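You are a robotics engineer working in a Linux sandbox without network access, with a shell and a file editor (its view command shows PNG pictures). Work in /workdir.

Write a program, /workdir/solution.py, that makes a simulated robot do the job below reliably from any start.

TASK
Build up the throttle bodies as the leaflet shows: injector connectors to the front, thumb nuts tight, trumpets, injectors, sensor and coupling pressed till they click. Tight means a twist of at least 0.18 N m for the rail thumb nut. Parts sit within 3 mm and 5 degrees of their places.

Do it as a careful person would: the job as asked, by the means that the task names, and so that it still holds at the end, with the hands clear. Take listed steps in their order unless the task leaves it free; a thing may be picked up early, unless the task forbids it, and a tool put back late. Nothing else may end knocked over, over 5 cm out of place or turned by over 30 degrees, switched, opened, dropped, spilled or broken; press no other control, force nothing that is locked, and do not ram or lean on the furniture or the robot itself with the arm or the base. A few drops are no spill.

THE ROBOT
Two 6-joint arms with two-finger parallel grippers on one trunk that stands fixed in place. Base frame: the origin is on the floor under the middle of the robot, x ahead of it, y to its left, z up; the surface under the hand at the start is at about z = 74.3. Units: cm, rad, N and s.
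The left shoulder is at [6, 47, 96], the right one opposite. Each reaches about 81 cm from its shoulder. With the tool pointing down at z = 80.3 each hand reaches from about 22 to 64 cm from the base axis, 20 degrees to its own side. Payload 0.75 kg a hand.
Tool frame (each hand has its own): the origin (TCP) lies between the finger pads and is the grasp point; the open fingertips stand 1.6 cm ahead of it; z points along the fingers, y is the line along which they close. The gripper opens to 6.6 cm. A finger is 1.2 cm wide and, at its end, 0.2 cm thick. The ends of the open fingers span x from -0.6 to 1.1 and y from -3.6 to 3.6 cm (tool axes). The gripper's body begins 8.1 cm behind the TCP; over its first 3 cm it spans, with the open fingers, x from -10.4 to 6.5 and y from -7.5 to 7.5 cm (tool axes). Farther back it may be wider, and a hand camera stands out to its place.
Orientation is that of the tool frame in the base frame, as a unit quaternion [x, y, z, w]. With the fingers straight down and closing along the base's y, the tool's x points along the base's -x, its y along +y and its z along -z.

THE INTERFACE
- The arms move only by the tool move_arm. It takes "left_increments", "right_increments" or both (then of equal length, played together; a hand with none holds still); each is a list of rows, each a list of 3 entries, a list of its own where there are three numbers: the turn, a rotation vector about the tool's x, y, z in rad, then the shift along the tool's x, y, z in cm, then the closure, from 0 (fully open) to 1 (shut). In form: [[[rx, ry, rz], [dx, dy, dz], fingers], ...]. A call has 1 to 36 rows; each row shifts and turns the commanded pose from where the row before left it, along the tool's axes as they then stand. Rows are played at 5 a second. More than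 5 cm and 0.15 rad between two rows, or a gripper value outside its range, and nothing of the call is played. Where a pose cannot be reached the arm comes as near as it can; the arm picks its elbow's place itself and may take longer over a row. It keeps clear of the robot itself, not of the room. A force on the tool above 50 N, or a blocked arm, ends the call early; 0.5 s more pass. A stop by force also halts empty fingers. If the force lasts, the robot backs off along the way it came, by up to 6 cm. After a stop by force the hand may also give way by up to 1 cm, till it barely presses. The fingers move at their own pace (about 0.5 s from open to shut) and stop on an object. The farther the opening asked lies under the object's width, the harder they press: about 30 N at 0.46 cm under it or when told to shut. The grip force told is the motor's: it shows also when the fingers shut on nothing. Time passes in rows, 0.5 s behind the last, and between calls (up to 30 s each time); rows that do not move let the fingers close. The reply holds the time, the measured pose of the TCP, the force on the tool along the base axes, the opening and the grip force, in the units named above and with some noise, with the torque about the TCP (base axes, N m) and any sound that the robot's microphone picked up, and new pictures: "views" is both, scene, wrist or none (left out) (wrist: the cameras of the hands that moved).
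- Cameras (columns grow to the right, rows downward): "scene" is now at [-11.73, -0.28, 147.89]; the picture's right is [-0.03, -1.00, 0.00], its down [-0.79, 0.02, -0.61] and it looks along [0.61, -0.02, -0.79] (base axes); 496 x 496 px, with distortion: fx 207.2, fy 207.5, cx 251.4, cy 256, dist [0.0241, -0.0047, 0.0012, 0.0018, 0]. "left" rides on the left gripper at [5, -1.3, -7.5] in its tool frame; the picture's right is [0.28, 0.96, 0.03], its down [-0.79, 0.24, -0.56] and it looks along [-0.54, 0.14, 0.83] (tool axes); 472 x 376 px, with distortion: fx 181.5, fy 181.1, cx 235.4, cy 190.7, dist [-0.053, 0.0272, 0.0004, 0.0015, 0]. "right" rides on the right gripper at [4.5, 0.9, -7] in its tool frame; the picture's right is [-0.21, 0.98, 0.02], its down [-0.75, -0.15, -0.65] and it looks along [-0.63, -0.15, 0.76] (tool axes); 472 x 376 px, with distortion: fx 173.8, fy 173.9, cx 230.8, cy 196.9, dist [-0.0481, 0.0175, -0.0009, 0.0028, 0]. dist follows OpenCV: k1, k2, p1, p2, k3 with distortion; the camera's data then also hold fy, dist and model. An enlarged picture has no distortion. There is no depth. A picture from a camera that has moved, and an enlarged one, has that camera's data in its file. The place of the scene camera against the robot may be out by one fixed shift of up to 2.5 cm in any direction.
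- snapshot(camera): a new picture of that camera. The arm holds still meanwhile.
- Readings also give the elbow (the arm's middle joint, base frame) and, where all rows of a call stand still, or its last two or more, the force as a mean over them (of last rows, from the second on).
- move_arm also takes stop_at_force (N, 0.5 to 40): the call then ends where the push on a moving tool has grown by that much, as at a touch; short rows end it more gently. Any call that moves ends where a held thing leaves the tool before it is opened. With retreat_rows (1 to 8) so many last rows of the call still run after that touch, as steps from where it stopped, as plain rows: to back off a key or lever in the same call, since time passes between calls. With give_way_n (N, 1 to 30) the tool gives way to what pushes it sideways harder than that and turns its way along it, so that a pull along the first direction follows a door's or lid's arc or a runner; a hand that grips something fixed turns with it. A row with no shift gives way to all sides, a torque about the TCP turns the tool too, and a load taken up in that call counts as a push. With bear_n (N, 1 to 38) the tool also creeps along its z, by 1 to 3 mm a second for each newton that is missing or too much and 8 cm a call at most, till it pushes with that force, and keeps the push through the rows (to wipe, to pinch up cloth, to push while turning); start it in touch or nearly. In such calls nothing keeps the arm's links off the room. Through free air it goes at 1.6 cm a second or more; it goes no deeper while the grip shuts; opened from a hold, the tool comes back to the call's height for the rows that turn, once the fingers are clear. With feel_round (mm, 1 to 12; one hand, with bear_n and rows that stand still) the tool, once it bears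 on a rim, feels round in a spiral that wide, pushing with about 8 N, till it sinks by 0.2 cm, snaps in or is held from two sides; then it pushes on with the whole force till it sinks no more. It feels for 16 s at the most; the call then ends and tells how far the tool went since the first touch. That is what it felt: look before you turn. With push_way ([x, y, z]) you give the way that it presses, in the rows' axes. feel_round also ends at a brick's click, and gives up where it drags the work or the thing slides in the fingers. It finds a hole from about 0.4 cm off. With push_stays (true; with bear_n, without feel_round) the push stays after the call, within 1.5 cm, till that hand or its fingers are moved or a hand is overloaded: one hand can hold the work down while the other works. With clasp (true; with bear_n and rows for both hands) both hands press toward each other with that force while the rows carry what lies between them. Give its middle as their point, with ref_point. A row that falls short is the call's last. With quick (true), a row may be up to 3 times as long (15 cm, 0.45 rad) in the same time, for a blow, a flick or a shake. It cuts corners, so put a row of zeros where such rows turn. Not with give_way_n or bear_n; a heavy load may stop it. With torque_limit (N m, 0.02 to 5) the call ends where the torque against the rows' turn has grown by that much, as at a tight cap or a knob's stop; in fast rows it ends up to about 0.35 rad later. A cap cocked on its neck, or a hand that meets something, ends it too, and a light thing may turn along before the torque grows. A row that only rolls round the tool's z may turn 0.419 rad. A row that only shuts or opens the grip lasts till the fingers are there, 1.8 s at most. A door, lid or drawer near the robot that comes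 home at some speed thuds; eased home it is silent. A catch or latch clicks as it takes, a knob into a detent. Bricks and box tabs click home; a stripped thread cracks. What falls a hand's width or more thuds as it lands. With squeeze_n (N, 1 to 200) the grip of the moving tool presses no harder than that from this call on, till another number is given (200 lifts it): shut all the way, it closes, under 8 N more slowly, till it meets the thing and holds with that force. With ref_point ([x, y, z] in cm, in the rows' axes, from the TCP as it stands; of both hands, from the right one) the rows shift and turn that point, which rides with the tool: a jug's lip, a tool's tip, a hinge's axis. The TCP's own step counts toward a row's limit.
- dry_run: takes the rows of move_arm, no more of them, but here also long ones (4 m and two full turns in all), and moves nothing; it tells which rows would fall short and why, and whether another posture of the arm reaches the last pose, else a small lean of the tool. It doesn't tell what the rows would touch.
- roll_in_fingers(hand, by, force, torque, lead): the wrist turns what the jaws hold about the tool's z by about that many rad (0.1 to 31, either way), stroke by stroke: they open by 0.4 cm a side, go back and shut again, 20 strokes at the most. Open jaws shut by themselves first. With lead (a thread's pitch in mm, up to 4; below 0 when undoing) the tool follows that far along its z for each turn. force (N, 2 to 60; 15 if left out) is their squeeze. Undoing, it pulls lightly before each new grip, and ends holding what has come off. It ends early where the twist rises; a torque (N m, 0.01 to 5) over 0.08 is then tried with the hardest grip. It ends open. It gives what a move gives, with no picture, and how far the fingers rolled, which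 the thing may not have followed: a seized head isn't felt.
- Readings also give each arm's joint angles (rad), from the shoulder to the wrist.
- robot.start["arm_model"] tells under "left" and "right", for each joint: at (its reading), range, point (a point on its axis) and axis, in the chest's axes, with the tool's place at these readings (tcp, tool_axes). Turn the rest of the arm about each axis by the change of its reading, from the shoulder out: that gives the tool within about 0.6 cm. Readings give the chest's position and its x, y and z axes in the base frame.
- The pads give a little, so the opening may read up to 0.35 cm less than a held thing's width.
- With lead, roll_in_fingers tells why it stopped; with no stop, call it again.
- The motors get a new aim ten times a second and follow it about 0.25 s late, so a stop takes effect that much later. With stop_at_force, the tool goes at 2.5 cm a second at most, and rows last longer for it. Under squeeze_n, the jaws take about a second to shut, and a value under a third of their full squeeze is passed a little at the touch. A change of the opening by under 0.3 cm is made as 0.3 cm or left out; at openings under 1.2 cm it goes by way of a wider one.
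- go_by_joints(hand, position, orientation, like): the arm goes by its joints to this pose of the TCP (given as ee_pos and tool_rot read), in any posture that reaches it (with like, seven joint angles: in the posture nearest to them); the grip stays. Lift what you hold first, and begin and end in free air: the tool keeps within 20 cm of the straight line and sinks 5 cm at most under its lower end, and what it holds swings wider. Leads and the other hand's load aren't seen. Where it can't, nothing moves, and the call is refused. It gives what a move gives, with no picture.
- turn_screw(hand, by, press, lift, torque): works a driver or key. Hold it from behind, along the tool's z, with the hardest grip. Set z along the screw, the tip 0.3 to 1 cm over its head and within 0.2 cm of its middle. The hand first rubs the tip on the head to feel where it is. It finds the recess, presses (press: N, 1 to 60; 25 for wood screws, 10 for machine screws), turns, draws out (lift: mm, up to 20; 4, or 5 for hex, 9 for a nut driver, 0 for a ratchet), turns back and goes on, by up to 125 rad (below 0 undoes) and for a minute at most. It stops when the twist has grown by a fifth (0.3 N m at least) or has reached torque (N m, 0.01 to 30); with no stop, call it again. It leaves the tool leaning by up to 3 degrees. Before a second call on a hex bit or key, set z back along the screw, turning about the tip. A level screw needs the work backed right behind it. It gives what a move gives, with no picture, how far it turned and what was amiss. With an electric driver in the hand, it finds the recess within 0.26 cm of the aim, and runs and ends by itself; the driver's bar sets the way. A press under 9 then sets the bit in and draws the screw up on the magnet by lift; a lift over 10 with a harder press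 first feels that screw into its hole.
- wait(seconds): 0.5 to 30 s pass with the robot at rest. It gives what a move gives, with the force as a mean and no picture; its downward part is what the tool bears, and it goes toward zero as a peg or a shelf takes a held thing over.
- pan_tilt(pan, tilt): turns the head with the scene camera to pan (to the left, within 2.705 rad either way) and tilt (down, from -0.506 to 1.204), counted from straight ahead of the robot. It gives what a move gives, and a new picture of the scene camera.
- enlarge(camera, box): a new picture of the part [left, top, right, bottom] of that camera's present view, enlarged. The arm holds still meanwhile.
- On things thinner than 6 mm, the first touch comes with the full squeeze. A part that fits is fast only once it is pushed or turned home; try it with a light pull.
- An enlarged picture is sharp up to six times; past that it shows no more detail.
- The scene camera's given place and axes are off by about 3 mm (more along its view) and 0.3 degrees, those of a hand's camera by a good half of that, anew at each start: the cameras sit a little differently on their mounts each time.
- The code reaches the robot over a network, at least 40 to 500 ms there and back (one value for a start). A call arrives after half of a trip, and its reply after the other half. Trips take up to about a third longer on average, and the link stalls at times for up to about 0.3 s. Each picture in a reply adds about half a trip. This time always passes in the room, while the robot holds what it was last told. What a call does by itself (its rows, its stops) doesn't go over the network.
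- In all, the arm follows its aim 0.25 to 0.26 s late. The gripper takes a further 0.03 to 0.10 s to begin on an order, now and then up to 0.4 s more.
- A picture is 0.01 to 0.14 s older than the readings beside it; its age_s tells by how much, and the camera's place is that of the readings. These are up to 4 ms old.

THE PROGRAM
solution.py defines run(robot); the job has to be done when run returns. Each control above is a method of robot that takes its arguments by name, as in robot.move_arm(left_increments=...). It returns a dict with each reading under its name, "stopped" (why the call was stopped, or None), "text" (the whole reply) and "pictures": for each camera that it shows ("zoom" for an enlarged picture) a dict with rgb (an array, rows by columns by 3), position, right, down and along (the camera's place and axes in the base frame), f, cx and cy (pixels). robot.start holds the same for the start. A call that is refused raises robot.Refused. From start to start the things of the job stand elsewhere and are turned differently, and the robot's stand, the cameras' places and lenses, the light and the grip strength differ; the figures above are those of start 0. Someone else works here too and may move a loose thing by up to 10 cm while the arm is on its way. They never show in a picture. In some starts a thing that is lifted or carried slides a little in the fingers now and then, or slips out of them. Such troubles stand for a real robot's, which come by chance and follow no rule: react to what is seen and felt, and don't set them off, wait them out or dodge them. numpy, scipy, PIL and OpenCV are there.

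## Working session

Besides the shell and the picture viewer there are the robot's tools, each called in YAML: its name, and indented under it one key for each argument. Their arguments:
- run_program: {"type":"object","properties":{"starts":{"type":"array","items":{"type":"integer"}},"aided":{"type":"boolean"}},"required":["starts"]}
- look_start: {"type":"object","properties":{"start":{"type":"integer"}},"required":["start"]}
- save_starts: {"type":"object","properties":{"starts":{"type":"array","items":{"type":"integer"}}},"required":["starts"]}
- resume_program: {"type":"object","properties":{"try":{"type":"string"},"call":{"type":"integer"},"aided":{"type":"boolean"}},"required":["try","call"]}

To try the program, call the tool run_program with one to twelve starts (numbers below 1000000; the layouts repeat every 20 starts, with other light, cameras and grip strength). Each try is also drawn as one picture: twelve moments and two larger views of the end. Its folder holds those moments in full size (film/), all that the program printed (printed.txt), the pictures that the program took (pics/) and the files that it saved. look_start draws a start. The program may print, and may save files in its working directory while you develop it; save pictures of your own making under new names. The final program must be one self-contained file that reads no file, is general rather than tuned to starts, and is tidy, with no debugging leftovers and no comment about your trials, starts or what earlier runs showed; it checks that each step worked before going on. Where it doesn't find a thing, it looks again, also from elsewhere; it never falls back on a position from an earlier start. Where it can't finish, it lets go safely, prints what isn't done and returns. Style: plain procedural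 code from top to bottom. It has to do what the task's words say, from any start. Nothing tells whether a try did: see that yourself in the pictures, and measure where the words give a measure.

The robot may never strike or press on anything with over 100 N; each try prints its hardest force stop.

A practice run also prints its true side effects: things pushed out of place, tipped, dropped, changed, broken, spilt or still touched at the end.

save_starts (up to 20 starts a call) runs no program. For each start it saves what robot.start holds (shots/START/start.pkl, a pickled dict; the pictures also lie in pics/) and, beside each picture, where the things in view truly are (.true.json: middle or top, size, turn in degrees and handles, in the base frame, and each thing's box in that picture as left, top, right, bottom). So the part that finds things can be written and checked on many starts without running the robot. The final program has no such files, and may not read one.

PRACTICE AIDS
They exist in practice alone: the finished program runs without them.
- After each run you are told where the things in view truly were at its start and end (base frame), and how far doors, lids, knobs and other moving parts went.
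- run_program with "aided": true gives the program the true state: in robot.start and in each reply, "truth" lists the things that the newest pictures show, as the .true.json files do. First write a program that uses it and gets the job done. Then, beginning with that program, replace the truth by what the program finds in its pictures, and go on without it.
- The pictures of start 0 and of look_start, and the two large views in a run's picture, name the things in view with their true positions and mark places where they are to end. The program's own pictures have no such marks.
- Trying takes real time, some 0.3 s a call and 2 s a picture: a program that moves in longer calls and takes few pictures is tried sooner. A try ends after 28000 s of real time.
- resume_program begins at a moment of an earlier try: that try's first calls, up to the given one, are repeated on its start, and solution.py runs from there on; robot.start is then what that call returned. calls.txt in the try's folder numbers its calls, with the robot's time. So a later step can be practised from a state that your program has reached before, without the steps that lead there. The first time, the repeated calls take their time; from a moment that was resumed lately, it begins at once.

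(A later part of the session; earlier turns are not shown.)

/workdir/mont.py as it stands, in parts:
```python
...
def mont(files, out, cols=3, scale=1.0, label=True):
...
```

```bash
cd /workdir && cat src/d_arms.py src/f_survey.py
```

```text
# ---------------------------------------------------------------- arms

SHOULDERS = {'left': np.array([6, 47, 96.0]), 'right': np.array([6, -47, 96.0])}
LINKS = ((2, (0, 0, 0)), (1, (6, 0, 30)), (1, (20, 0, 0)), (0, (10, 0, 0)), (1, (10.5, 0, 0)), (0, (9.5, 0, 0)))
UPPER_ARM, FOREARM, HAND_LENGTH, STRETCH = np.hypot(6, 30), 30.0, 20.0, 59.3
LOWEST = np.array([-2.0, -0.9, 0.58, -2.6, 0.3, -2.85])
HIGHEST = np.array([2.0, 1.19, 2.6, 2.6, 2.05, 2.85])
STIFFNESS = np.array([180, 150, 250, 80, 110, 20.0])
OPEN, FINGERTIP = 6.6, np.array([0.3, 0, 1.616])


def forward_kinematics(hand, joints):
    """The tool's pose, and each joint's axis and place."""
    pose, axes, places = shift(*SHOULDERS[hand]), [], []
    for (axis, link), angle in zip(LINKS, joints - (0, 0, np.pi / 2, 0, 0, 0)):
        axes.append(pose[:3, axis])
        places.append(pose[:3, 3])
        pose = pose @ turn(*np.eye(3)[axis] * angle) @ shift(*link)
    return pose @ turn(y=np.pi / 2), np.array(axes), np.array(places)


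def inverse_kinematics(hand, pose):
    wrist = apply(pose, (0, 0, -HAND_LENGTH)) - SHOULDERS[hand]
    span, waist = min(norm(wrist), UPPER_ARM + FOREARM - 0.01), bearing(wrist)
    rise = np.arctan2(wrist[2], norm(wrist[:2]))
    upper = rise + np.arccos((span ** 2 + UPPER_ARM ** 2 - FOREARM ** 2) / (2 * span * UPPER_ARM))
    fore = rise - np.arccos((span ** 2 + FOREARM ** 2 - UPPER_ARM ** 2) / (2 * span * FOREARM))
    shoulder = np.arctan2(30, 6) - upper
    rest = turn(y=fore) @ turn(z=-waist) @ pose @ turn(y=-np.pi / 2)
    return np.array([waist, shoulder, np.pi / 2 - fore - shoulder, np.arctan2(rest[1, 0], -rest[2, 0]),
                     np.arccos(np.clip(rest[0, 0], -1, 1)), np.arctan2(rest[0, 1], rest[0, 2])])


def gravity_load(hand, joints):
    """The torque of the arm's own weight on each joint, in N m."""
    tool, axes, places = forward_kinematics(hand, joints)
    centres = np.vstack([(places[:-1] + places[1:]) / 2, apply(tool, (-1.5, 0, -10))])
    weights = np.triu(np.ones((6, 6))) * (0, 0.09, 0.031, 0.04, 0.012, 0.059)
    levers = weights @ centres - weights.sum(1)[:, None] * places
    return levers[:, 0] * axes[:, 1] - levers[:, 1] * axes[:, 0]


def true_pose(hand, joints, errors):
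    """Where the tool truly is at these readings: with the joints' offsets and sag, and the misfit of the arm's foot."""
    sag = np.r_[0, errors[6:10], 0] * gravity_load(hand, joints)
    return nudge(errors[10:16], SHOULDERS[hand]) @ forward_kinematics(hand, joints + errors[:6] + sag)[0]


def joints_for(hand, pose):
    """The readings at which the tool truly has this pose."""
    errors = job.errors[hand]
    joints = inverse_kinematics(hand, inverse(nudge(errors[10:16], SHOULDERS[hand])) @ pose) - errors[:6]
    return joints - np.r_[0, errors[6:10], 0] * gravity_load(hand, joints)


def reachable(hand, pose):
    if not 20 < norm(apply(pose, (0, 0, -HAND_LENGTH)) - SHOULDERS[hand] - job.errors[hand][10:13]) < STRETCH:
        return False
    joints = joints_for(hand, pose)
    return bool((joints > LOWEST).all() and (joints < HIGHEST).all())


def read_pose(hand):
    return frame(Rotation.from_quat(job.reply[hand + '_tool_rot']).as_matrix(), job.reply[hand + '_ee_pos'])


def read_joints(hand):
    """The joint angles that best suit the readings of the tool's pose and of the elbow's place."""
    pose = read_pose(hand)
    joints = inverse_kinematics(hand, pose)
    _, axes, places = forward_kinematics(hand, joints)
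    elbow = np.cross(axes, places[2] - places).T * (1, 1, 0, 0, 0, 0)
    slopes = np.vstack([jacobian(hand, joints, np.zeros(3)) * np.c_[[1, 1, 1, 5, 5, 5]], elbow])
    return joints + np.linalg.lstsq(slopes, np.r_[np.zeros(6), job.reply[hand + '_elbow'] - places[2]], rcond=None)[0]


def tool_pose(hand):
    return true_pose(hand, read_joints(hand), job.errors[hand])


def held_pose(hand):
    return tool_pose(hand) @ inverse(job.arms[hand].grasp)


def finger_gap(hand):
    return job.reply[hand + '_finger_gap']


def twist(hand):
    return job.reply[hand + '_torque'][2]


def jacobian(hand, joints, point):
    """How a point of the tool frame shifts and turns with each joint."""
    tool, axes, places = forward_kinematics(hand, joints)
    return np.r_[np.cross(axes, apply(tool, point) - places).T, axes.T]


def rows_for(hand, aims, pace):
    """The rows that lead the motors' aim through a list of joint angles, by at most so many cm a row."""
    arm = job.arms[hand]
    rows, pose = [], forward_kinematics(hand, arm.aim)[0]
    for aim in aims:
        share, start = 0.0, arm.aim
        while share < 1:
            speed = jacobian(hand, arm.aim, np.zeros(3)) @ (aim - start)
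            needed = max(norm(speed[:3]) / pace, norm(speed[3:]) / 0.12, abs(aim - start).max() / 0.15, 1e-6)
            share = min(1.0, share + (1 - share) / np.ceil(needed * (1 - share)) + 1e-9)
            arm.aim = start + share * (aim - start)
            last, pose = pose, forward_kinematics(hand, arm.aim)[0]
            step = step_of(inverse(last) @ pose)
            rows.append([step[3:].tolist(), step[:3].tolist(), arm.closure])
    return rows


def play(rows, **options):
    """Plays the rows of one hand or both, and listens for a part that clicks home or pops off."""
    count = max(map(len, rows.values()))
    rows = {hand: [[[0] * 3, [0] * 3, job.arms[hand].closure]] * (count - len(rows[hand])) + rows[hand] for hand in rows}
    for first in range(0, count, 36):
        job.reply = job.robot.move_arm(**{hand + '_increments': rows[hand][first:first + 36] for hand in rows},
                                       **options)
        heard = str(job.reply.get('heard'))
        job.fastened = 'pop' not in heard and (job.fastened or 'snap' in heard or 'click' in heard)
        if job.reply['stopped'] or 'out of reach' in job.reply['text']:
            for hand in rows:
                job.arms[hand].aim = read_joints(hand)
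            raise Trouble(f"a move was stopped: {job.reply['stopped'] or 'out of reach'}")


def command(hand, aims, pace=3.5, **options):
    play({hand: rows_for(hand, aims, pace)}, **options)


def lag_scale(hand, joints):
    """Sag and friction grow with a joint's load."""
    return 1 + abs(gravity_load(hand, joints))


def aims_for(hand, path):
    """Aims that lie ahead of a path of joint readings by what each joint has lately lagged in that direction."""
    arm = job.arms[hand]
    aims, last, arm.run = [], read_joints(hand), np.zeros(6)
    for joints in path:
        change = joints - last
        arm.run = np.where(change * arm.run > 0, arm.run + change, change)
        ways = np.where(abs(arm.run) > 0.002, arm.run > 0, arm.ways)
        if (ways != arm.ways)[1:3].any():
            aims.append(last + arm.lags[ways, range(6)] * lag_scale(hand, last))
        aims.append(joints + arm.lags[ways, range(6)] * lag_scale(hand, joints))
        last, arm.ways = joints, ways
    return aims


def follow(hand, path, pace=3.5, **options):
    """Moves through joint readings in free air, and learns from how far the joints lag at the end."""
    arm, aims = job.arms[hand], aims_for(hand, path)
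    command(hand, aims + aims[-1:], pace, **options)
    surprise = (arm.aim - read_joints(hand)) / lag_scale(hand, path[-1]) - arm.lags[arm.ways, range(6)]
    arm.lags[arm.ways, range(6)] += (abs(arm.run) > 0.015) * 0.3 * np.clip(surprise, -0.002, 0.002)
    arm.friction = abs(job.reply[hand + '_contact_force'][2])


def touching(hand):
    return job.reply[hand + '_contact_force'][2] > job.arms[hand].friction + 5


def relax(*hands):
    """Takes the strain off the arms."""
    rows = {}
    for hand in hands:
        arm, joints = job.arms[hand], read_joints(hand)
        rows[hand] = rows_for(hand, np.linspace(arm.aim, joints + arm.lags.mean(0) * lag_scale(hand, joints), 3), 4)
    play(rows)


def glide(hand, pose, pace=1.0, **options):
    """Moves the tool along a straight line."""
    start = tool_pose(hand)
    step = step_of(pose @ inverse(start), start[:3, 3])
    count = int(max(norm(step[:3]) / pace, norm(step[3:]) / 0.1)) + 1
    path = [joints_for(hand, nudge(step * (k + 1) / count, start[:3, 3]) @ start) for k in range(count)]
    follow(hand, np.clip(path, LOWEST - 0.1, HIGHEST + 0.02), **options)


def fine_step(hand, joints, point, error):
    """The joint step that moves a point of the tool by an error while the elbow, which sticks, stays as it is."""
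    weights = np.array([1, 1, 1, 2, 2, 2])
    slopes = jacobian(hand, joints, point) * weights[:, None] * (1, 1, 0, 1, 1, 1)
    return np.linalg.lstsq(slopes, error * weights, rcond=None)[0]


def backed_off(hand, pose, offset):
    """The pose at this offset from which fine steps lead to the given one."""
    joints = joints_for(hand, pose)
    return true_pose(hand, joints + fine_step(hand, joints, FINGERTIP, np.r_[offset, 0, 0, 0]), job.errors[hand])


def pose_error(hand, pose, point):
    tool = tool_pose(hand)
    return step_of(pose @ inverse(tool), apply(tool, point))


def creep(hand, pose, point=FINGERTIP, **options):
    """One fine step toward a pose. The shoulder's play is taken up where it turns round; a small rise is left out."""
    arm, joints, error = job.arms[hand], read_joints(hand), pose_error(hand, pose, point)
    error[2] *= not 0 < error[2] < 0.25
    step, start = fine_step(hand, joints, point, error), arm.aim.copy()
    way = int(step[1] > 0)
    if abs(step[1]) > 0.001 and way != arm.ways[1]:
        start[1] = joints[1] + (0.9 * arm.lags[way, 1] + 0.1 * arm.lags[1 - way, 1]) * lag_scale(hand, joints)[1]
        arm.ways[1] = way
    count = int(norm(error[:3]) / 0.7) + 1
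    command(hand, [start + step * min(k / count, 1) for k in range(count + 2)], **options)


def settle(hand, pose, point=FINGERTIP, within=0.05, slack=0.12):
    """Creeps until a point of the tool is within so many cm of its place sideways, and no higher than the slack."""
    for _ in range(8):
        error = pose_error(hand, pose, point)
        if touching(hand) or norm(error[:2]) < within and -slack < error[2] < slack + 0.25:
            break
        creep(hand, pose, point)


def set_fingers(hand, gap, **options):
    job.arms[hand].closure = float(np.clip(1 - gap / OPEN, 0, 1))
    command(hand, [job.arms[hand].aim] * 2, **options)


def roll(hand, angle, step=0.4, **options):
    """Rolls the wrist alone."""
    count = int(abs(angle) / step) + 1
    job.arms[hand].aim = job.arms[hand].aim + (0, 0, 0, 0, 0, angle)
    play({hand: [[[0, 0, angle / count * (k < count)], [0, 0, 0], job.arms[hand].closure] for k in range(count + 2)]},
         **options)


def anchor(hand):
    """In free air: gives the motors a known aim, from which the rows then count."""
    arm, joints = job.arms[hand], read_joints(hand)
    aim = joints + arm.lags.mean(0) * lag_scale(hand, joints)
    pose = forward_kinematics(hand, aim)[0]
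    job.reply = job.robot.go_by_joints(hand=hand, position=pose[:3, 3].tolist(), like=job.reply[hand + '_joint angles'],
                                       orientation=Rotation.from_matrix(pose[:3, :3]).as_quat().tolist())
    arm.aim = aim


def pointing(way, lean=0.0, roll=0.0):
    """The tool's axes with the fingers leaning from straight down toward a bearing."""
    return turn(z=way) @ turn(y=np.pi - lean) @ turn(z=roll)


def rest_pose(hand):
    way = np.sign(SHOULDERS[hand][1]) * 20 * DEG
    return shift(*SHOULDERS[hand]) @ turn(z=way) @ shift(x=33, z=6) @ pointing(0)


def set_up(robot):
    """Starts the job's records, with each hand camera's lens and how it shows the bare table."""
    vars(job).clear()
    vars(job).update(robot=robot, reply=robot.start, scale=0.97, table=74.3, shapes={}, lenses={}, greys={}, arms={},
                     things=[], bank=None, fastened=False, shaken=False,
                     errors={'scene': np.zeros(3), 'left': np.zeros(22), 'right': np.zeros(22)})
    for hand in HANDS:
        job.lenses[hand] = robot.start['pictures'].get(hand) or robot.snapshot(camera=hand)['pictures'][hand]
        job.greys[hand] = np.median(job.lenses[hand]['rgb'][:250], (0, 1))
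        job.arms[hand] = Record(mount=inverse(read_pose(hand)) @ given_pose(job.lenses[hand]), aim=read_joints(hand),
                                closure=0.0, friction=5.0, ways=np.ones(6, int), load=None, grasp=None,
                                lags=np.array([[-2, -5.2, -3.4, -2, -1, -2], [2, -0.5, 0, 2, 1, 2]]) / 1000)


def clear_view():
    """Swings the arms out of the head camera's way and turns that to the table."""
    for hand in HANDS:
        anchor(hand)
        follow(hand, [joints_for(hand, rest_pose(hand))])
    job.lenses['scene'] = job.robot.pan_tilt(pan=0, tilt=0.88)['pictures']['scene']
    job.greys['scene'] = np.median(job.lenses['scene']['rgb'][200:300, 120:380], (0, 1))


# ---------------------------------------------------------------- finding things

# Per kind: how many there are, the colour that gives it away, and how it may lie: (tilt, roll, height, turns to try).
LOOKS = {
    'bank': (1, 'k', [(0, 0, -3, 60), (0, 0, 0, 60), (0, 0, 3, 60)]),
    'rail': (1, 'r', [(0, 0, 0, 45), (90, 0, 0, 60)]),
    'long trumpet': (1, 'y', [(0, 0, 0, 1), (180, 0, 0, 1), (85, 0, 0, 30)]),
    'short trumpet': (2, 'b', [(0, 0, 0, 1), (180, 0, 0, 1), (83, 0, 0, 30)]),
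    'ring': (3, 'o', [(0, 0, 0, 1)]),
    'injector': (3, 'g', [(0, 0, 0.6, 24), (90, 90, 0, 30), (90, -90, 0, 30)]),
    'sensor': (1, 'y', [(0, 0, 0.6, 1), (90, 0, 0, 30)]),
    'coupling': (1, 'y', [(0, 0, 0, 1), (90, 0, 0, 30)]),
    'nut': (2, 'k', [(0, 0, 0, 1), (180, 0, 0, 1), (90, 0, 0, 20)]),
}
PEGS = ('sensor', 'injector')


def things_of(kind):
    return [thing for thing in job.things if thing.kind == kind]


def loose_parts(*kinds):
    return [thing for thing in job.things if thing.seat is None and thing.kind in (kinds or LOOKS)]


def forget(thing):
    job.things = [other for other in job.things if other is not thing]


def centre_of(thing):
    return apply(thing.pose, shape_of(thing.kind).centre)


def screen(picture, *left_out):
    """Tells a picture what may stand in the way: the other things and the hands."""
    picture.screens = [(shape_of(thing.kind), thing.pose) for thing in job.things
                       if not any(thing is other for other in left_out)]
    if picture.camera in HANDS:
        picture.screens.append((finger_shape(finger_gap(picture.camera) - 0.1), tool_pose(picture.camera)))
    else:
        picture.screens += [(shape(finger_gap(hand)), tool_pose(hand))
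                            for hand in HANDS for shape in (finger_shape, hand_shape)]
    return picture


def close_up(camera, thing, margin=0.6):
    return screen(zoom(camera, centre_of(thing), shape_of(thing.kind).radius + margin), thing)


def move_bank(pose):
    for thing in job.things:
        if thing.seat is not None:
            thing.pose = pose @ thing.seat


def level(pose):
    return shift(*pose[:2, 3], job.table) @ turn(z=bearing(pose[:, 0]))


def see_bank(hand):
    """Fits the bank afresh, as this hand's camera has it."""
    pose, score = match(close_up(hand, job.bank), 'bank', [level(job.bank.pose)], 1.2, [1, 1, 0.5, 0.02, 0.02, 0.05])
    if score < SURE - 0.14:
        raise Trouble('the bank is not where it was')
    move_bank(pose)


def resting_poses(kind, floor):
    """The poses in which a thing may lie on a floor of this height."""
    for tilt, roll, height, count in LOOKS[kind][2]:
        pose = turn(x=tilt * DEG) @ turn(z=roll * DEG) @ shift(*-shape_of(kind).centre)
        pose = shift(z=floor + height * job.scale - apply(pose, shape_of(kind).cloud)[:, 2].min()) @ pose
        yield from (turn(z=2 * np.pi * k / count) @ pose for k in range(count))


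def patches(picture, kind):
    """The places on the table that show a thing's colour where no known thing accounts for it."""
    shape, colour, eye = shape_of(kind), LOOKS[kind][1], picture.pose[:3, 3]
    mask = (colour_maps(picture)[colour] > 0.5).astype(np.uint8)
    for body, pose in picture.screens:
        points = apply(pose, body.skin[~np.isin(body.colours, list('ksS')) | (colour == 'k')])
        for pixel, far in zip(np.clip(project(picture, points), -99, 999), norm(points - eye, axis=1)):
            cv2.circle(mask, (int(pixel[0]), int(pixel[1])), int((0.3 + body.mesh / 2) * picture.f / far + 1), 0, -1)
    _, _, stats, middles = cv2.connectedComponentsWithStats(cv2.morphologyEx(mask, cv2.MORPH_CLOSE, np.ones((3, 3))))
    places = at_height(picture, middles[1:], job.table + 1)
    shares = stats[1:, 4] * (norm(places - eye, axis=1) / picture.f / shape.mesh) ** 2 / np.sum(shape.colours == colour)
    keep = (shares > 0.04) & (shares < 0.9) & (abs(places[:, :2] - (46, 0)) < (33, 72)).all(1)
    return places[keep][np.argsort(-shares[keep])][:10]


def identify(camera, kind, place):
    """Tries a kind's resting poses on a close-up of a place; gives the best one and its score."""
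    shape = shape_of(kind)
    picture = screen(zoom(camera, place, shape.radius + 2), *things_of('bank') * (kind == 'bank'))
    on_plate = kind != 'bank' and (abs(apply(inverse(job.bank.pose), place)[:2]) < (14, 5)).all()
    guesses = []
    for pose in resting_poses(kind, job.table + 0.8 * on_plate):
        middle = apply(pose, shape.skin[shape.colours == LOOKS[kind][1]].mean(0))
        guesses.append(shift(*at_height(picture, project(picture, place), middle[2]) - middle) @ pose)
    depth = 3 if kind == 'bank' else 0.1
    pose, score = match(picture, kind, guesses, min(6, 0.8 * shape.radius), [3, 3, depth, 0.004, 0.004, 0.3])
    return pose, score * plainness(picture, shape, pose)


def find_bank(views):
    """Finds the bank by its black plate, wherever it stands."""
    for view in views:
        view.screens = []
    finds = [identify('scene', 'bank', place) for view in views for place in patches(view, 'bank')]
    pose, score = max(finds, key=lambda find: find[1], default=(None, 0))
    if score < SURE:
        raise Trouble('the bank is not to be seen')
    return pose


def find_parts(views, kind):
    """Adds the missing parts of a kind that these views show."""
    finds, tried = [], []
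    while len(things_of(kind)) < LOOKS[kind][0]:
        for view in views:
            for place in patches(screen(view), kind):
                if all(norm(place - other) > 1 for other in tried):
                    tried.append(place)
                    pose, score = identify(view.camera, kind, place)
                    doubt = 0.08 * (place[0] > 72) + 0.04 * (pose[2, 2] < 0.9)
                    finds.append((score - doubt, Record(kind=kind, pose=pose, seat=None)))
        finds = [(score, part) for score, part in finds if score > SURE
                 and all(norm(centre_of(part) - centre_of(thing)) > 1.5 for thing in job.things)]
        if not finds:
            return
        job.things.append(max(finds, key=lambda find: find[0])[1])


def find_rack():
    """The rack is under the injectors that stand in it."""
    feet = [part.pose[:3, 3] for part in things_of('injector') if part.pose[2, 2] > 0.9 and part.seat is None]
    if len(feet) > 1 and not things_of('rack'):
        rack = Record(kind='rack', pose=level(shift(*np.mean(feet, 0)) @ turn(z=bearing(feet[1] - feet[0]))), seat=None)
        rack.pose, _ = match(close_up('scene', rack, 3), 'rack', [rack.pose], 4, [3, 3, 0.1, 0.004, 0.004, 0.05])
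        job.things.append(rack)


def find_missing(views):
    for kind in list(LOOKS)[1:]:
        find_parts(views, kind)
        find_rack()
    return [kind for kind in LOOKS if len(things_of(kind)) < LOOKS[kind][0]]


def table_views():
    return [zoom('scene', (48, y, job.table), 28) for y in (0, 40, -40)]


def still_there(views, thing):
    """Checks a loose thing in the view that has it nearest the middle; one that is hidden there is trusted."""
    view = screen(min(views, key=lambda view: abs(project(view, centre_of(thing))[0] - view.rgb.shape[1] / 2)), thing)
    shape = shape_of(thing.kind)
    if in_view(view, shape, thing.pose, shape.skin[::5]).mean() < 0.15 or centre_of(thing)[0] < 23:
        return True
    return match(view, thing.kind, [thing.pose], 0.6, [0.5, 0.5, 0.1, 0.004, 0.004, 0.05])[1] > SURE


def survey(wanted=()):
    """Brings the list of things up to date. Where a wanted kind is short, the hands' cameras search the table too."""
    for hand in HANDS:
        park(hand)
    views = table_views()
    pose, score = match(screen(views[0], job.bank), 'bank', [level(job.bank.pose)], 2, [2, 2, 0.05, 0.002, 0.002, 0.1])
    if score < SURE + 0.08:
        pose = find_bank(views)
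        pose = shift(*at_height(views[0], project(views[0], pose[:3, 3]), job.table) - pose[:3, 3]) @ pose
    move_bank(level(pose))
    job.shaken = False
    for part in loose_parts():
        if not any(part is arm.load for arm in job.arms.values()) and not still_there(views, part):
            forget(part)
    missing = find_missing(views)
    for (x, y), hand in product(((46, 8), (26, 18), (60, 30), (40, 56)), HANDS):
        if set(missing) & set(wanted):
            target = np.array([x, np.sign(SHOULDERS[hand][1]) * y, job.table])
            line = (target - SHOULDERS[hand])[:2]
            travel(hand, viewpoint(hand, target, bearing(line), min(norm(line), 50), 22, 0))
            missing = find_missing([zoom(hand, target, 40)])
            park(hand)
```

```bash
cd /workdir && cat src/a_geometry.py src/b_shapes.py
```

```text
"""Builds up the throttle body bank as its leaflet shows. Units: cm, rad, N; poses are 4 x 4 matrices.

The head camera finds the things, both arms are calibrated on the bank, and the hand cameras guide every grasp and
every fit by matching the shapes below to the pictures. World frame: the base frame as the head camera has it.
"""
from itertools import product
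from types import SimpleNamespace as Record

import cv2
import numpy as np
from scipy.spatial import ConvexHull, cKDTree
from scipy.spatial.transform import Rotation

HANDS = ('left', 'right')
DEG = np.pi / 180
UP = np.array([0, 0, 1.0])
norm = np.linalg.norm
job = Record()


class Trouble(Exception):
    """A step did not come off."""


# ---------------------------------------------------------------- poses

def shift(x=0.0, y=0.0, z=0.0):
    pose = np.eye(4)
    pose[:3, 3] = x, y, z
    return pose


def turn(x=0.0, y=0.0, z=0.0):
    pose = np.eye(4)
    pose[:3, :3] = cv2.Rodrigues(np.array([x, y, z], float))[0]
    return pose


def frame(axes, origin):
    pose = shift(*origin)
    pose[:3, :3] = axes
    return pose


def inverse(pose):
    return frame(pose[:3, :3].T, -pose[:3, :3].T @ pose[:3, 3])


def apply(pose, points):
    return np.asarray(points, float) @ pose[:3, :3].T + pose[:3, 3]


def nudge(step, pivot):
    """The motion that turns by step[3:] about the pivot and shifts by step[:3]."""
    return shift(*(pivot + step[:3])) @ turn(*step[3:]) @ shift(*-pivot)


def step_of(motion, pivot=np.zeros(3)):
    """The inverse of nudge."""
    return np.r_[apply(motion, pivot) - pivot, Rotation.from_matrix(motion[:3, :3]).as_rotvec()]


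def unit(vector):
    return vector / (norm(vector, axis=-1, keepdims=True) + 1e-12)


def bearing(vector):
    return np.arctan2(vector[1], vector[0])


def wrapped(angle):
    return (angle + np.pi) % (2 * np.pi) - np.pi


# ---------------------------------------------------------------- shapes
# A lathe is (x, y, profile); a profile point is (radius, height, colour of the stretch that ends there), and a
# capital colour marks a smooth point. A block is (eight corners, colour). Colours: k black, s silver or white,
# n brown, r red, o orange, y yellow, g green, b blue.

def box(xs, ys, zs, colour):
    return np.array(list(product(xs, ys, zs)), float), colour


def make_shape(lathes=(), blocks=(), scale=1.0, mesh=0.25):
    """Samples the edges, the outlines and the skin of a body."""
    cones, edges, outline, skin, colours, hulls = [], [], [], [], [], []
    for x, y, profile in lathes:
        for k, (r1, z1, colour) in enumerate(profile):
            if r1 > 0 and colour.islower():
                edges += [(x + r1 * c, y + r1 * s, z1, -s, c, 0) for c, s in circle(r1, mesh / 3)]
            if k > 0:
                r0, z0 = profile[k - 1][:2]
                cones.append((x, y, r0, z0, r1, z1 + 1e-3 * (z0 == z1)))
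                length = np.hypot(r1 - r0, z1 - z0)
                if z1 > z0:
                    outline += [(x, y, r0 + u * (r1 - r0), z0 + u * (z1 - z0), r1 - r0, z1 - z0)
                                for u in fractions(length, mesh / 3)]
                for u in fractions(length, mesh):
                    r = r0 + u * (r1 - r0)
                    skin += [(x + r * c, y + r * s, z0 + u * (z1 - z0)) for c, s in circle(r, mesh)]
                colours += [colour.lower()] * (len(skin) - len(colours))
    for corners, colour in blocks:
        hulls.append(np.unique(ConvexHull(corners * scale).equations.round(5), axis=0))
        for axis in range(3):
            ends = np.moveaxis(corners.reshape(2, 2, 2, 3), axis, 0).reshape(2, 4, 3)
            for a, b in zip(*ends) if colour.islower() else ():
                edges += [(*(a + u * (b - a)), *(b - a)) for u in fractions(norm(b - a), mesh / 3)]
            for a, b, c, d in ends:
                for u in fractions(max(norm(b - a), norm(d - c)), mesh):
                    p, q = a + u * (b - a), c + u * (d - c)
                    skin += [p + v * (q - p) for v in fractions(norm(q - p), mesh)]
        colours += [colour] * (len(skin) - len(colours))
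    edges, skin = np.array(edges) * scale, np.array(skin) * scale
    cloud = np.vstack([skin, edges[::3, :3]])
    centre = (cloud.min(0) + cloud.max(0)) / 2
    return Record(cones=np.reshape(cones, (-1, 6)) * scale, outline=np.reshape(outline, (-1, 6)) * scale, hulls=hulls,
                  edges=edges, skin=skin, colours=np.array(colours), cloud=cloud, centre=centre,
                  radius=norm(cloud - centre, axis=1).max(), mesh=mesh)


def fractions(length, mesh):
    count = max(1, round(length / mesh))
    return (np.arange(count) + 0.5) / count


def circle(radius, mesh):
    angles = 2 * np.pi * fractions(2 * np.pi * radius, mesh)
    return np.c_[np.cos(angles), np.sin(angles)]


def trumpet(height, colour):
    smooth = colour.upper()
    return [(0, 0, [(2.05, 0, colour), (2.3, 0, colour), (2.3, height - 1.2, smooth), (2.42, height - 0.6, smooth),
                    (2.6, height - 0.2, smooth), (2.8, height - 0.2, colour), (2.8, height - 0.1, smooth),
                    (2.6, height, colour), (1.7, height - 1.0, smooth), (1.7, 1.0, colour), (2.05, 1.0, smooth),
                    (2.05, 0, smooth)])]


BODY_X, BODY_Y, RAIL_Y, STUD_X, SENSOR_XY = (7.5, 0, -7.5), 2.2, -3.4, (11.5, -11.5), (-13.0, 3.0)
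BODY = [(2.68, 0.8, 's'), (2.68, 1.12, 's'), (2.5, 1.3, 'S'), (2.5, 6.22, 's'), (2.4, 6.32, 'S'), (1.98, 6.32, 'S'),
        (1.98, 7.87, 's'), (1.86, 8.0, 'S'), (1.62, 8.0, 's'), (1.62, 4.8, 'N'), (0, 4.8, 'y')]
SOCKET = [(1.21, 0.8, 's'), (1.21, 3.6, 's'), (0.42, 3.6, 's'), (0.42, 2.3, 'S'), (0, 2.3, 's')]
POST = [(0.7, 0.8, 's'), (0.7, 6.8, 's'), (0.25, 6.8, 'S'), (0.25, 10.4, 's'), (0, 10.4, 's')]
PLANS = {
    'bank': ([(x, BODY_Y, BODY) for x in BODY_X] + [(x, RAIL_Y, SOCKET) for x in BODY_X] + [(*SENSOR_XY, SOCKET)]
             + [(x, RAIL_Y, POST) for x in STUD_X],
             [box((-15, 15), (-5.96, 5.96), (0, 0.8), 'k'), box((10.8, 11.3), (0.2, 4.2), (2.7, 6.7), 'S')]
             + [box((x - 0.94, x + 0.94), (-2.48, 0), (0.8, 3.0), 's') for x in BODY_X]
             + [box((x - 1.4, x + 1.4), (1.34, 3.06), (2.3, 3.1), 's') for x in (-3.75, 3.75)]),
    'rack': ([], [box((-9.6, 9.6), (-1.8, 1.8), (0.35, 1.8), 's'), box((-11, 11), (-1.7, 1.7), (0, 0.3), 'k')]),
    'sensor': ([(0, 0, [(0, 0, 's'), (0.33, 0, 's'), (0.33, 1.2, 'S'), (1.1, 1.2, 'k'), (1.1, 3.2, 'k'),
                        (0.9, 3.4, 'k'), (0.6, 3.4, 'k'), (0.6, 4.1, 'y'), (0.5, 4.2, 'y'), (0, 4.2, 'y')])], []),
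    'injector': ([(0, 0, [(0, 0, 's'), (0.33, 0, 's'), (0.33, 1.2, 'S'), (0.8, 1.2, 's'), (0.8, 2.4, 's'),
                          (0.8, 4.1, 'g'), (0.7, 4.2, 'g'), (0.45, 4.2, 'g'), (0.45, 4.75, 's'), (0.45, 4.97, 'n'),
                          (0.45, 5.24, 's'), (0.3, 5.4, 's'), (0, 5.4, 's')])],
                 [box((-0.57, 0.57), (-1.9, -0.6), (2.83, 3.75), 'k')]),
    'rail': ([(0, 0, [(0.4, 2.0, 's'), (0.4, 3.1, 's'), (0.29, 3.2, 's'), (0, 3.2, 's')])]
             + [(x, 0, [(0.35, 2.01, 's'), (0, 2.01, 's')]) for x in STUD_X],
             [box((-12.78, 12.78), (-1, 1), (0, 2.0), 'r')]),
    'nut': ([(0, 0, [(0.33, 0, 'k'), (0.75, 0, 'k'), (0.75, 0.5, 'K'), (1.27, 0.5, 'k'), (1.27, 1.37, 'k'),
                     (1.0, 1.5, 'k'), (0.33, 1.5, 'k'), (0.33, 0, 'K')])], []),
    'coupling': ([(0, 0, [(0, 0, 's'), (0.42, 0, 'k'), (0.9, 0, 's'), (0.9, 0.37, 's'), (0.9, 1.15, 'k'),
                          (0.9, 2.28, 's'), (0.79, 2.4, 's'), (0.54, 2.4, 's'), (0.54, 3.24, 'y'), (0.39, 3.4, 'y'),
                          (0, 3.4, 'y')])], []),
    'ring': ([(0, 0, [(2.03, 0, 'o'), (2.48, 0, 'o'), (2.48, 0.69, 'o'), (2.03, 0.69, 'o'), (2.03, 0, 'O')])], []),
    'short trumpet': (trumpet(4.0, 'b'), []),
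    'long trumpet': (trumpet(6.2, 'y'), []),
}


def shape_of(kind):
    key = kind, round(job.scale, 4)
    if key not in job.shapes:
        mesh = 0.4 if kind in ('bank', 'rack') else 0.25 if kind == 'rail' or 'trumpet' in kind else 0.15
        job.shapes[key] = make_shape(*PLANS[kind], job.scale, mesh)
    return job.shapes[key]


def finger_shape(gap):
    """The tapered ends of the fingers, in the tool frame."""
    corners = np.array([(-1.83, 0.49, -3), (-0.16, 0.03, 1.616), (-1.83, 2.27, -3), (-0.16, 0.12, 1.616),
                        (1.7, 0.49, -3), (0.82, 0.03, 1.616), (1.7, 2.27, -3), (0.82, 0.12, 1.616)])
    key = 'fingers', round(gap, 2)
    if key not in job.shapes:
        job.shapes[key] = make_shape([], [((corners + (0, gap / 2, 0)) * (1, side, 1), 'k') for side in (1, -1)])
    return job.shapes[key]


def hidden(shape, points, eye):
    """Which of the points the shape hides from the eye, all in the shape's frame."""
    ray, length = unit(eye - points), norm(eye - points, axis=1)
    x, y, r0, z0, r1, z1 = shape.cones.T
    px, py, pz = points[:, :1] - x, points[:, 1:2] - y, points[:, 2:] - z0
    slope = (r1 - r0) / (z1 - z0)
    radius, growth = r0 - 0.004 + slope * pz, slope * ray[:, 2:]
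    a = ray[:, :1] ** 2 + ray[:, 1:2] ** 2 - growth ** 2 + 1e-12
    b = px * ray[:, :1] + py * ray[:, 1:2] - radius * growth
    disc = b * b - a * (px * px + py * py - radius ** 2)
    covered = np.zeros(len(points), bool)
    for sign in (1, -1):
        far = (sign * np.sqrt(np.maximum(disc, 0)) - b) / a
        along = (pz + far * ray[:, 2:]) / (z1 - z0)
        covered |= ((disc > 0) & (far > 0.06) & (far < length[:, None]) & (along > 0) & (along < 1)).any(1)
    for planes in shape.hulls:
        rate = ray @ planes[:, :3].T + 1e-12
        far = -(points @ planes[:, :3].T + planes[:, 3] + 0.005) / rate
        enter, leave = np.where(rate < 0, far, -1e9).max(1), np.where(rate > 0, far, 1e9).min(1)
        covered |= (leave > enter) & (leave > 0.03) & (enter < length)
    return covered


def contour(shape, eye, stride):
    """Points and tangents of a shape's edges and of the outline that it shows to the eye."""
    x, y, r, z, dr, dz = shape.outline[::stride].T
    lean = (r + dr / dz * (eye[2] - z)) / np.hypot(eye[0] - x, eye[1] - y)
    parts = [shape.edges[::stride]]
    for side in (1, -1):
        angle = np.arctan2(eye[1] - y, eye[0] - x) + side * np.arccos(np.clip(lean, -1, 1))
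        c, s = np.cos(angle), np.sin(angle)
        parts.append(np.c_[x + r * c, y + r * s, z, dr * c, dr * s, dz][abs(lean) < 1])
    parts = np.vstack(parts)
    return parts[:, :3], unit(parts[:, 3:])
```

```bash
cd /workdir && cat pr.sh tr.sh; ./tr.sh 039_start211 915 945 | cut -c1-220; ./tr.sh 039_start217 965 990 | cut -c1-220
```

```text
#!/bin/sh
# pr.sh runprefix : troubles per run, repeated ones folded
for d in /workdir/runs/$1*; do echo "== $(basename $d)"; awk '$2=="MARK"{m=$3} $2=="PRINT"{n=$1; $1=$2=""; sub(/ *Trying again: /,""); k=substr($0,1,70); if(k==last&&m==lm){c++}else{if(last!="")printf "%s; ",(c>1?" x"c:""); printf "[%s]%s %s",m,n,k; c=1; last=k; lm=m}} END{if(last!="")print (c>1?" x"c:"")}' $d/trace.txt | cut -c1-${2:-500}; done
#!/bin/sh
# tr.sh run from to [grep -v pattern]
awk -v a=$2 -v b=$3 '$1>=a && $1<=b' /workdir/runs/$1/trace.txt | grep -Ev "${4:-XXXX}" | sed -E 's/bring_part>//;s/settle>creep/sc/;s/ t[0-9]+ / /;s/\[ +/[/g;s/ +/ /g;s/ \]/]/g;s/tilt//;s/set_fingers/sf/;s/lower>creep/lo/;s/mount>//' | cut -c1-140
915 put_down>draw_off>sf r - p[20.96 13. 4.19] [-5.5 6.7] yaw-60.9 F[1 0 0] gap6.59 g0.0 T0.01 
916 put_down>draw_off>creep r - p[21.14 12.59 7.17] [-5.5 6.4] yaw-60.9 F[6 4 -3] gap6.59 g0.0 T-0.02 
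917 survey>park>travel r - p[57.83 3.25 25.62] [0.1 -0.4] yaw-108.3 F[3 -1 3] gap6.59 g0.1 T0.01 
920 SEE survey s bank [-0.01 -0. -0.01 0.02 -0.02 -0.02] q 0.68
921 pick>travel r - p[23.89 32.85 5.21] [-6.7 25.5] yaw-73.8 F[-2 -1 3] gap4.5 g0.1 T-0.02 
922 SEE see_loose r ring [0.26 -0.47 -0.21 -0.47 -0.73 0.06] q 0.91
923 pick>sc r - p[24. 33.61 3.13] [-7.3 27.6] yaw-72.5 F[3 1 3] gap0.8 g0.1 T-0.01 
924 pick>sc r - p[24.28 33.9 2.97] [-7.1 28.4] yaw-72.8 F[3 2 3] gap0.8 g0.0 T-0.03 
925 pick>sc r - p[24.02 34.33 1.14] [-8.2 30.1] yaw-72.9 F[2 1 3] gap0.8 g0.0 T-0.01 
926 pick>sc r - p[24.06 34.5 0.17] [-8.3 30.7] yaw-73.1 F[-8 -1 4] gap0.8 g0.1 T-0.02 
927 pick>sc r - p[23.94 34.82 0.24] [-8.6 31.7] yaw-72.9 F[-4 0 3] gap0.8 g0.0 T0.02 
928 pick>lo r - p[23.93 34.83 0.19] [-8.7 31.7] yaw-72.9 F[-13 -4 7] gap0.82 g0.3 T0.02 
929 pick>lo r - p[23.95 34.83 0.19] [-8.6 31.8] yaw-73.3 F[-12 -4 8] gap0.82 g0.7 T0.0 
930 pick>relax r - p[23.94 34.82 0.19] [-8.2 31.9] yaw-73.3 F[0 0 2] gap0.8 g0.0 T-0.04 
931 pick>sf r - p[24.46 34.98 0.18] [-8.3 32.1] yaw-73.4 F[8 0 2] gap4.13 g0.1 T0.09 
932 pick>creep r ring p[23.56 34.22 3.15] [-0.3 0.2] yaw91.6 F[7 2 -5] gap4.18 g0.2 T0.04 
934 insert>travel r ring p[6.91 1.81 9.42] [0.4 -0.5] yaw-179.9 F[2 0 3] gap4.19 g0.1 T0.12 
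935 SEE see_bank r bank [-0.32 0.35 -0.05 -0.36 0.48 0.11] q 0.63
936 PRINT Trying again: the ring is not in the fingers as it should be
938 recover>relax r ring p[7.26 2.06 9.43] [0.9 -1.1] yaw-179.9 F[2 1 -1] gap4.19 g0.0 T-0.03 
940 recover>put_down>travel r ring p[22.23 0.87 2.34] [-0.1 -0.3] yaw-178.0 F[0 0 3] gap4.19 g0.0 T0.09 
941 put_down>sc r ring p[22. 0.62 0.63] [-0.1 0.4] yaw-178.5 F[-4 -3 4] gap4.19 g0.1 T0.11 
942 put_down>draw_off>relax r ring p[22.05 0.6 0.6] [-0.3 0.4] yaw-178.5 F[-4 -3 1] gap4.19 g0.1 T-0.08 
943 put_down>draw_off>sf r - p[21.77 1.08 1.] [-30.6 -8.8] yaw16.1 F[-3 -1 0] gap0.8 g0.0 T-0.02 
944 put_down>draw_off>creep r - p[22.89 1.18 3.78] [-29.6 -9.8] yaw16.1 F[2 2 -5] gap0.8 g0.0 T-0.11 
945 recover>glide r - p[23.01 0.82 11.14] [-29.5 -10.3] yaw16.1 F[0 1 -4] gap0.8 g0.1 T-0.12 
967 SEE survey s bank [0.49 0.48 -0.01 -0.01 -0.01 -0.45] q 0.66
968 pick>travel r - p[10.29 28.28 4.27] [4.1 41.9] yaw-88.5 F[-11 -10 3] gap4.48 g0.2 T-0.13 
969 SEE see_loose r ring [0. -0.06 -0.14 -0.37 0.28 0.] q 0.92
970 pick>sc r - p[10.25 30.14 3.2] [2.2 45.6] yaw-87.5 F[-11 -9 3] gap0.94 g0.1 T-0.17 
971 pick>sc r - p[10.59 30.48 3.17] [1.8 45.2] yaw-88.7 F[-2 -1 2] gap0.94 g0.1 T-0.13 
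972 pick>sc r - p[10.58 30.93 1.25] [1. 46.7] yaw-88.6 F[-7 -6 5] gap0.94 g0.0 T-0.2 
973 pick>sc r - p[10.53 31.51 0.69] [-0.6 47.8] yaw-88.6 F[-2 0 3] gap0.94 g0.1 T-0.12 
974 pick>sc r - p[10.59 31.5 0.29] [-0.7 47.8] yaw-88.6 F[-5 -4 3] gap0.94 g0.1 T-0.09 
975 pick>lo r - p[10.53 31.68 0.2] [-1.5 48.1] yaw-88.5 F[-6 -5 6] gap0.94 g0.0 T0.16 
976 pick>lo r - p[10.56 31.66 0.2] [-1.4 48.1] yaw-88.5 F[-2 -2 4] gap0.94 g0.0 T0.12 
977 pick>relax r - p[10.57 31.65 0.2] [-1.3 48.] yaw-88.2 F[13 10 -2] gap0.94 g0.1 T-0.07 
978 pick>sf r - p[10.58 31.67 0.23] [-1.3 48.1] yaw-88.2 F[3 2 0] gap4.41 g0.0 T-0.02 
979 pick>creep r ring p[10.8 31.14 2.79] [-0.8 1.8] yaw90.6 F[-2 -1 -4] gap4.41 g0.1 T0.14 
982 insert>travel r ring p[0.08 1.96 9.41] [-0.3 0.1] yaw-149.9 F[2 1 3] gap4.44 g0.1 T0.13 
983 SEE see_bank r bank [-0.14 -0.19 0.19 0.45 0.43 0.39] q 0.64
984 PRINT Trying again: the ring is not in the fingers as it should be
986 recover>relax r ring p[-0.06 2.08 9.14] [-0.9 -0.5] yaw-150.3 F[6 5 0] gap4.44 g0.0 T0.08 
988 recover>put_down>travel r ring p[22.25 4.91 2.47] [-1. 0.3] yaw-148.8 F[-7 -2 4] gap4.44 g0.0 T0.11 
989 put_down>sc r ring p[22.14 5.24 0.9] [-0.4 -0.7] yaw-148.9 F[-6 -2 3] gap4.44 g0.1 T0.12 
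990 put_down>draw_off>relax r ring p[22.25 5.18 0.85] [-0.8 -0.5] yaw-148.9 F[2 0 0] gap4.44 g0.1 T0.1 
```

```bash
cd /workdir && cat mont.py; ls runs/039_start211/pics | sed -n '/92[0-9]_\|93[0-9]_/p' | tr '\n' ' '; ls runs/039_start217/pics | sed -n '/9[678][0-9]_/p' | tr '\n' ' '; rm -f tmp/a.png; python3 -c "
import cv2,numpy as np
fs=['211/pics/922','211/pics/933','211/pics/936','217/pics/969','217/pics/980','217/pics/984']
ims=[cv2.resize(cv2.imread('runs/039_start'+f+'_zoom.png')[::-1,::-1],(420,420)) for f in fs]
cv2.imwrite('tmp/a.png',np.vstack([np.hstack(ims[:3]),np.hstack(ims[3:])]))"
```

```text
import sys, cv2, numpy as np
def mont(files, out, cols=3, scale=1.0, label=True):
    ims=[]
    for f in files:
        im = cv2.imread(f) if isinstance(f,str) else f
        if scale!=1: im=cv2.resize(im,None,fx=scale,fy=scale,interpolation=cv2.INTER_CUBIC if scale>1 else cv2.INTER_AREA)
        if label and isinstance(f,str):
            im=im.copy(); cv2.putText(im,f.split('/')[-1][:-4],(3,12),0,0.42,(0,255,255),1)
        ims.append(im)
    h=max(i.shape[0] for i in ims); w=max(i.shape[1] for i in ims)
    rows=(len(ims)+cols-1)//cols
    M=np.zeros((rows*h,min(cols,len(ims))*w,3),np.uint8)
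    for k,i in enumerate(ims):
        M[(k//cols)*h:(k//cols)*h+i.shape[0],(k%cols)*w:(k%cols)*w+i.shape[1]]=i
    cv2.imwrite(out,M)
if __name__=='__main__':
    mont(sys.argv[4:],sys.argv[1],int(sys.argv[2]),float(sys.argv[3]))
920_zoom.json 920_zoom.png 922_zoom.json 922_zoom.png 923_zoom.json 923_zoom.png 931_zoom.json 931_zoom.png 932_zoom.json 932_zoom.png 960_zoom.json 960_zoom.png 976_zoom.json 976_zoom.png 977_zoom.json 977_zoom.png 978_zoom.json 978_zoom.png 980_zoom.json 980_zoom.png [ WARN:0@0.012] global loadsave.cpp:275 findDecoder imread_('runs/039_start211/pics/933_zoom.png'): can't open/read file: check file path/integrity
Traceback (most recent call last):
  File "<string>", line 4, in <module>
    ims=[cv2.resize(cv2.imread('runs/039_start'+f+'_zoom.png')[::-1,::-1],(420,420)) for f in fs]
                    ~~~~~~~~~~~~~~~~~~~~~~~~~~~~~~~~~~~~~~~~~~^^^^^^^^^^^
TypeError: 'NoneType' object is not subscriptable
```

View /workdir/tmp/a.png

```text
The path /workdir/tmp/a.png does not exist. Please provide a valid path.
```

```bash
cd /workdir && ls runs/039_start211/pics | sed -n '/^9[0-4][0-9]_.*png/p' | tr '\n' ' '; echo; ls runs/039_start217/pics | sed -n '/^9[5678][0-9]_.*png/p' | tr '\n' ' '; sed -n '918,940p' runs/039_start211/calls.txt | cut -c1-100;  sed -n '966,988p' runs/039_start217/calls.txt | cut -c1-60
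```

```text
903_zoom.png 904_zoom.png 907_zoom.png 908_zoom.png 909_zoom.png 911_zoom.png 920_zoom.png 922_zoom.png 923_zoom.png 931_zoom.png 932_zoom.png 
957_zoom.png 959_zoom.png 960_zoom.png 976_zoom.png 977_zoom.png 978_zoom.png 980_zoom.png 918 1813.2 s enlarge
919 1813.8 s enlarge
920 1814.3 s enlarge
921 1820.5 s move_arm
922 1820.9 s enlarge
923 1823.4 s move_arm
924 1824.9 s move_arm
925 1826.8 s move_arm
926 1828.5 s move_arm
927 1829.9 s move_arm
928 1831.4 s move_arm
929 1832.8 s move_arm
930 1834.3 s move_arm
931 1835.8 s move_arm
932 1838.2 s move_arm
933 1838.6 s enlarge
934 1844.5 s move_arm
935 1844.9 s enlarge
936 1845.5 s enlarge
937 1846.8 s go_by_joints
938 1848.3 s move_arm
939 1848.7 s enlarge
940 1852.9 s move_arm
966 1745.8 s enlarge
967 1746.3 s enlarge
968 1752.8 s move_arm
969 1753.1 s enlarge
970 1755.6 s move_arm
971 1757.0 s move_arm
972 1758.8 s move_arm
973 1760.4 s move_arm
974 1761.8 s move_arm
975 1763.3 s move_arm
976 1764.7 s move_arm
977 1766.1 s move_arm
978 1768.4 s move_arm
979 1770.8 s move_arm
980 1771.1 s enlarge
981 1779.4 s move_arm
982 1780.4 s move_arm
983 1780.7 s enlarge
984 1781.2 s enlarge
985 1782.4 s go_by_joints
986 1783.8 s move_arm
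987 1784.1 s enlarge
988 1789.1 s move_arm
```

```bash
cd /workdir && rm -f tmp/a.png; python3 -c "
import cv2,numpy as np
fs=['211/pics/911','211/pics/920','211/pics/922','211/pics/923','211/pics/931','217/pics/957','217/pics/959','217/pics/960','217/pics/976','217/pics/980']
ims=[cv2.resize(cv2.imread('runs/039_start'+f+'_zoom.png')[::-1,::-1],(300,300)) for f in fs]
cv2.imwrite('tmp/a.png',np.vstack([np.hstack(ims[:5]),np.hstack(ims[5:])]))"; ls runs/039_start211/pics | wc -l; grep -c enlarge runs/039_start211/calls.txt; awk '$1<=936' runs/039_start211/calls.txt | grep -c go_by; ls runs/039_start211/pics | sed -n '/^8[6-9][0-9]_.*png/p' | tr '\n' ' '
```

```text
1144
568
8
869_zoom.png 871_zoom.png 872_zoom.png 882_zoom.png 883_zoom.png 
```

View /workdir/tmp/a.png

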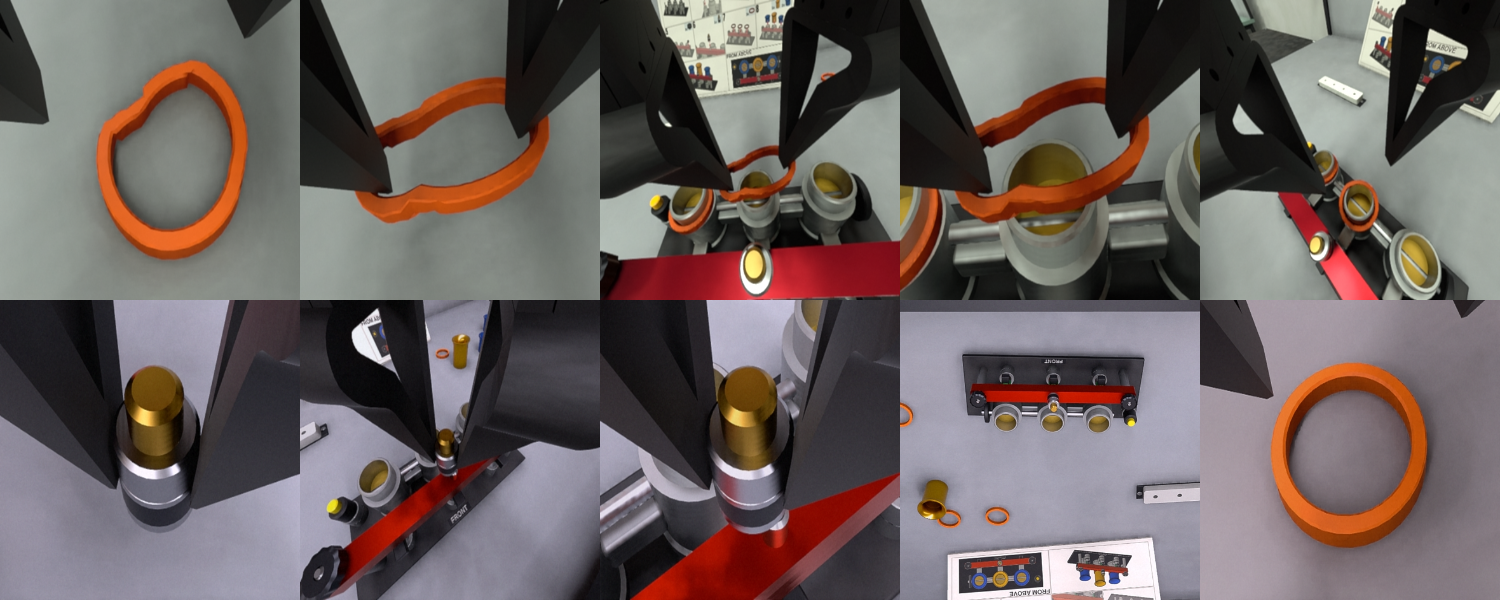

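```bash
cd /workdir && cat > zp.py <<'E'
"""zp.py size cols run:call[,call..] ... -> tmp/a.png"""
import sys,glob,cv2,numpy as np,os
from mont import mont
def zfile(run,call):
    d='/workdir/runs/'+run
    calls=[l.split() for l in open(d+'/calls.txt') if l[:1].isdigit()]
    en=[int(c[0]) for c in calls if c[-1]=='enlarge']
    fs=sorted(glob.glob(d+'/pics/*_zoom.png'),key=lambda f:int(os.path.basename(f).split('_')[0]))
    en=en[len(en)-len(fs):]
    return fs[en.index(call)]
if __name__=='__main__':
    size,cols=int(sys.argv[1]),int(sys.argv[2]); ims=[]
    for a in sys.argv[3:]:
        run,cs=a.split(':')
        for c in cs.split(','):
            im=cv2.imread(zfile(run,abs(int(c))))
            if int(c)>0: im=im[::-1,::-1]
            im=cv2.resize(im,None,fx=size/max(im.shape),fy=size/max(im.shape),interpolation=cv2.INTER_AREA).copy(); cv2.putText(im,run[-3:]+':'+c,(3,12),0,0.42,(0,255,255),1); ims.append(im)
    if os.path.exists('/workdir/tmp/a.png'): os.remove('/workdir/tmp/a.png')
    mont(ims,'/workdir/tmp/a.png',cols)
E
python3 zp.py 300 4 039_start211:922,933,935,936 039_start217:969,980,983,984
```

```text
(no output)
```

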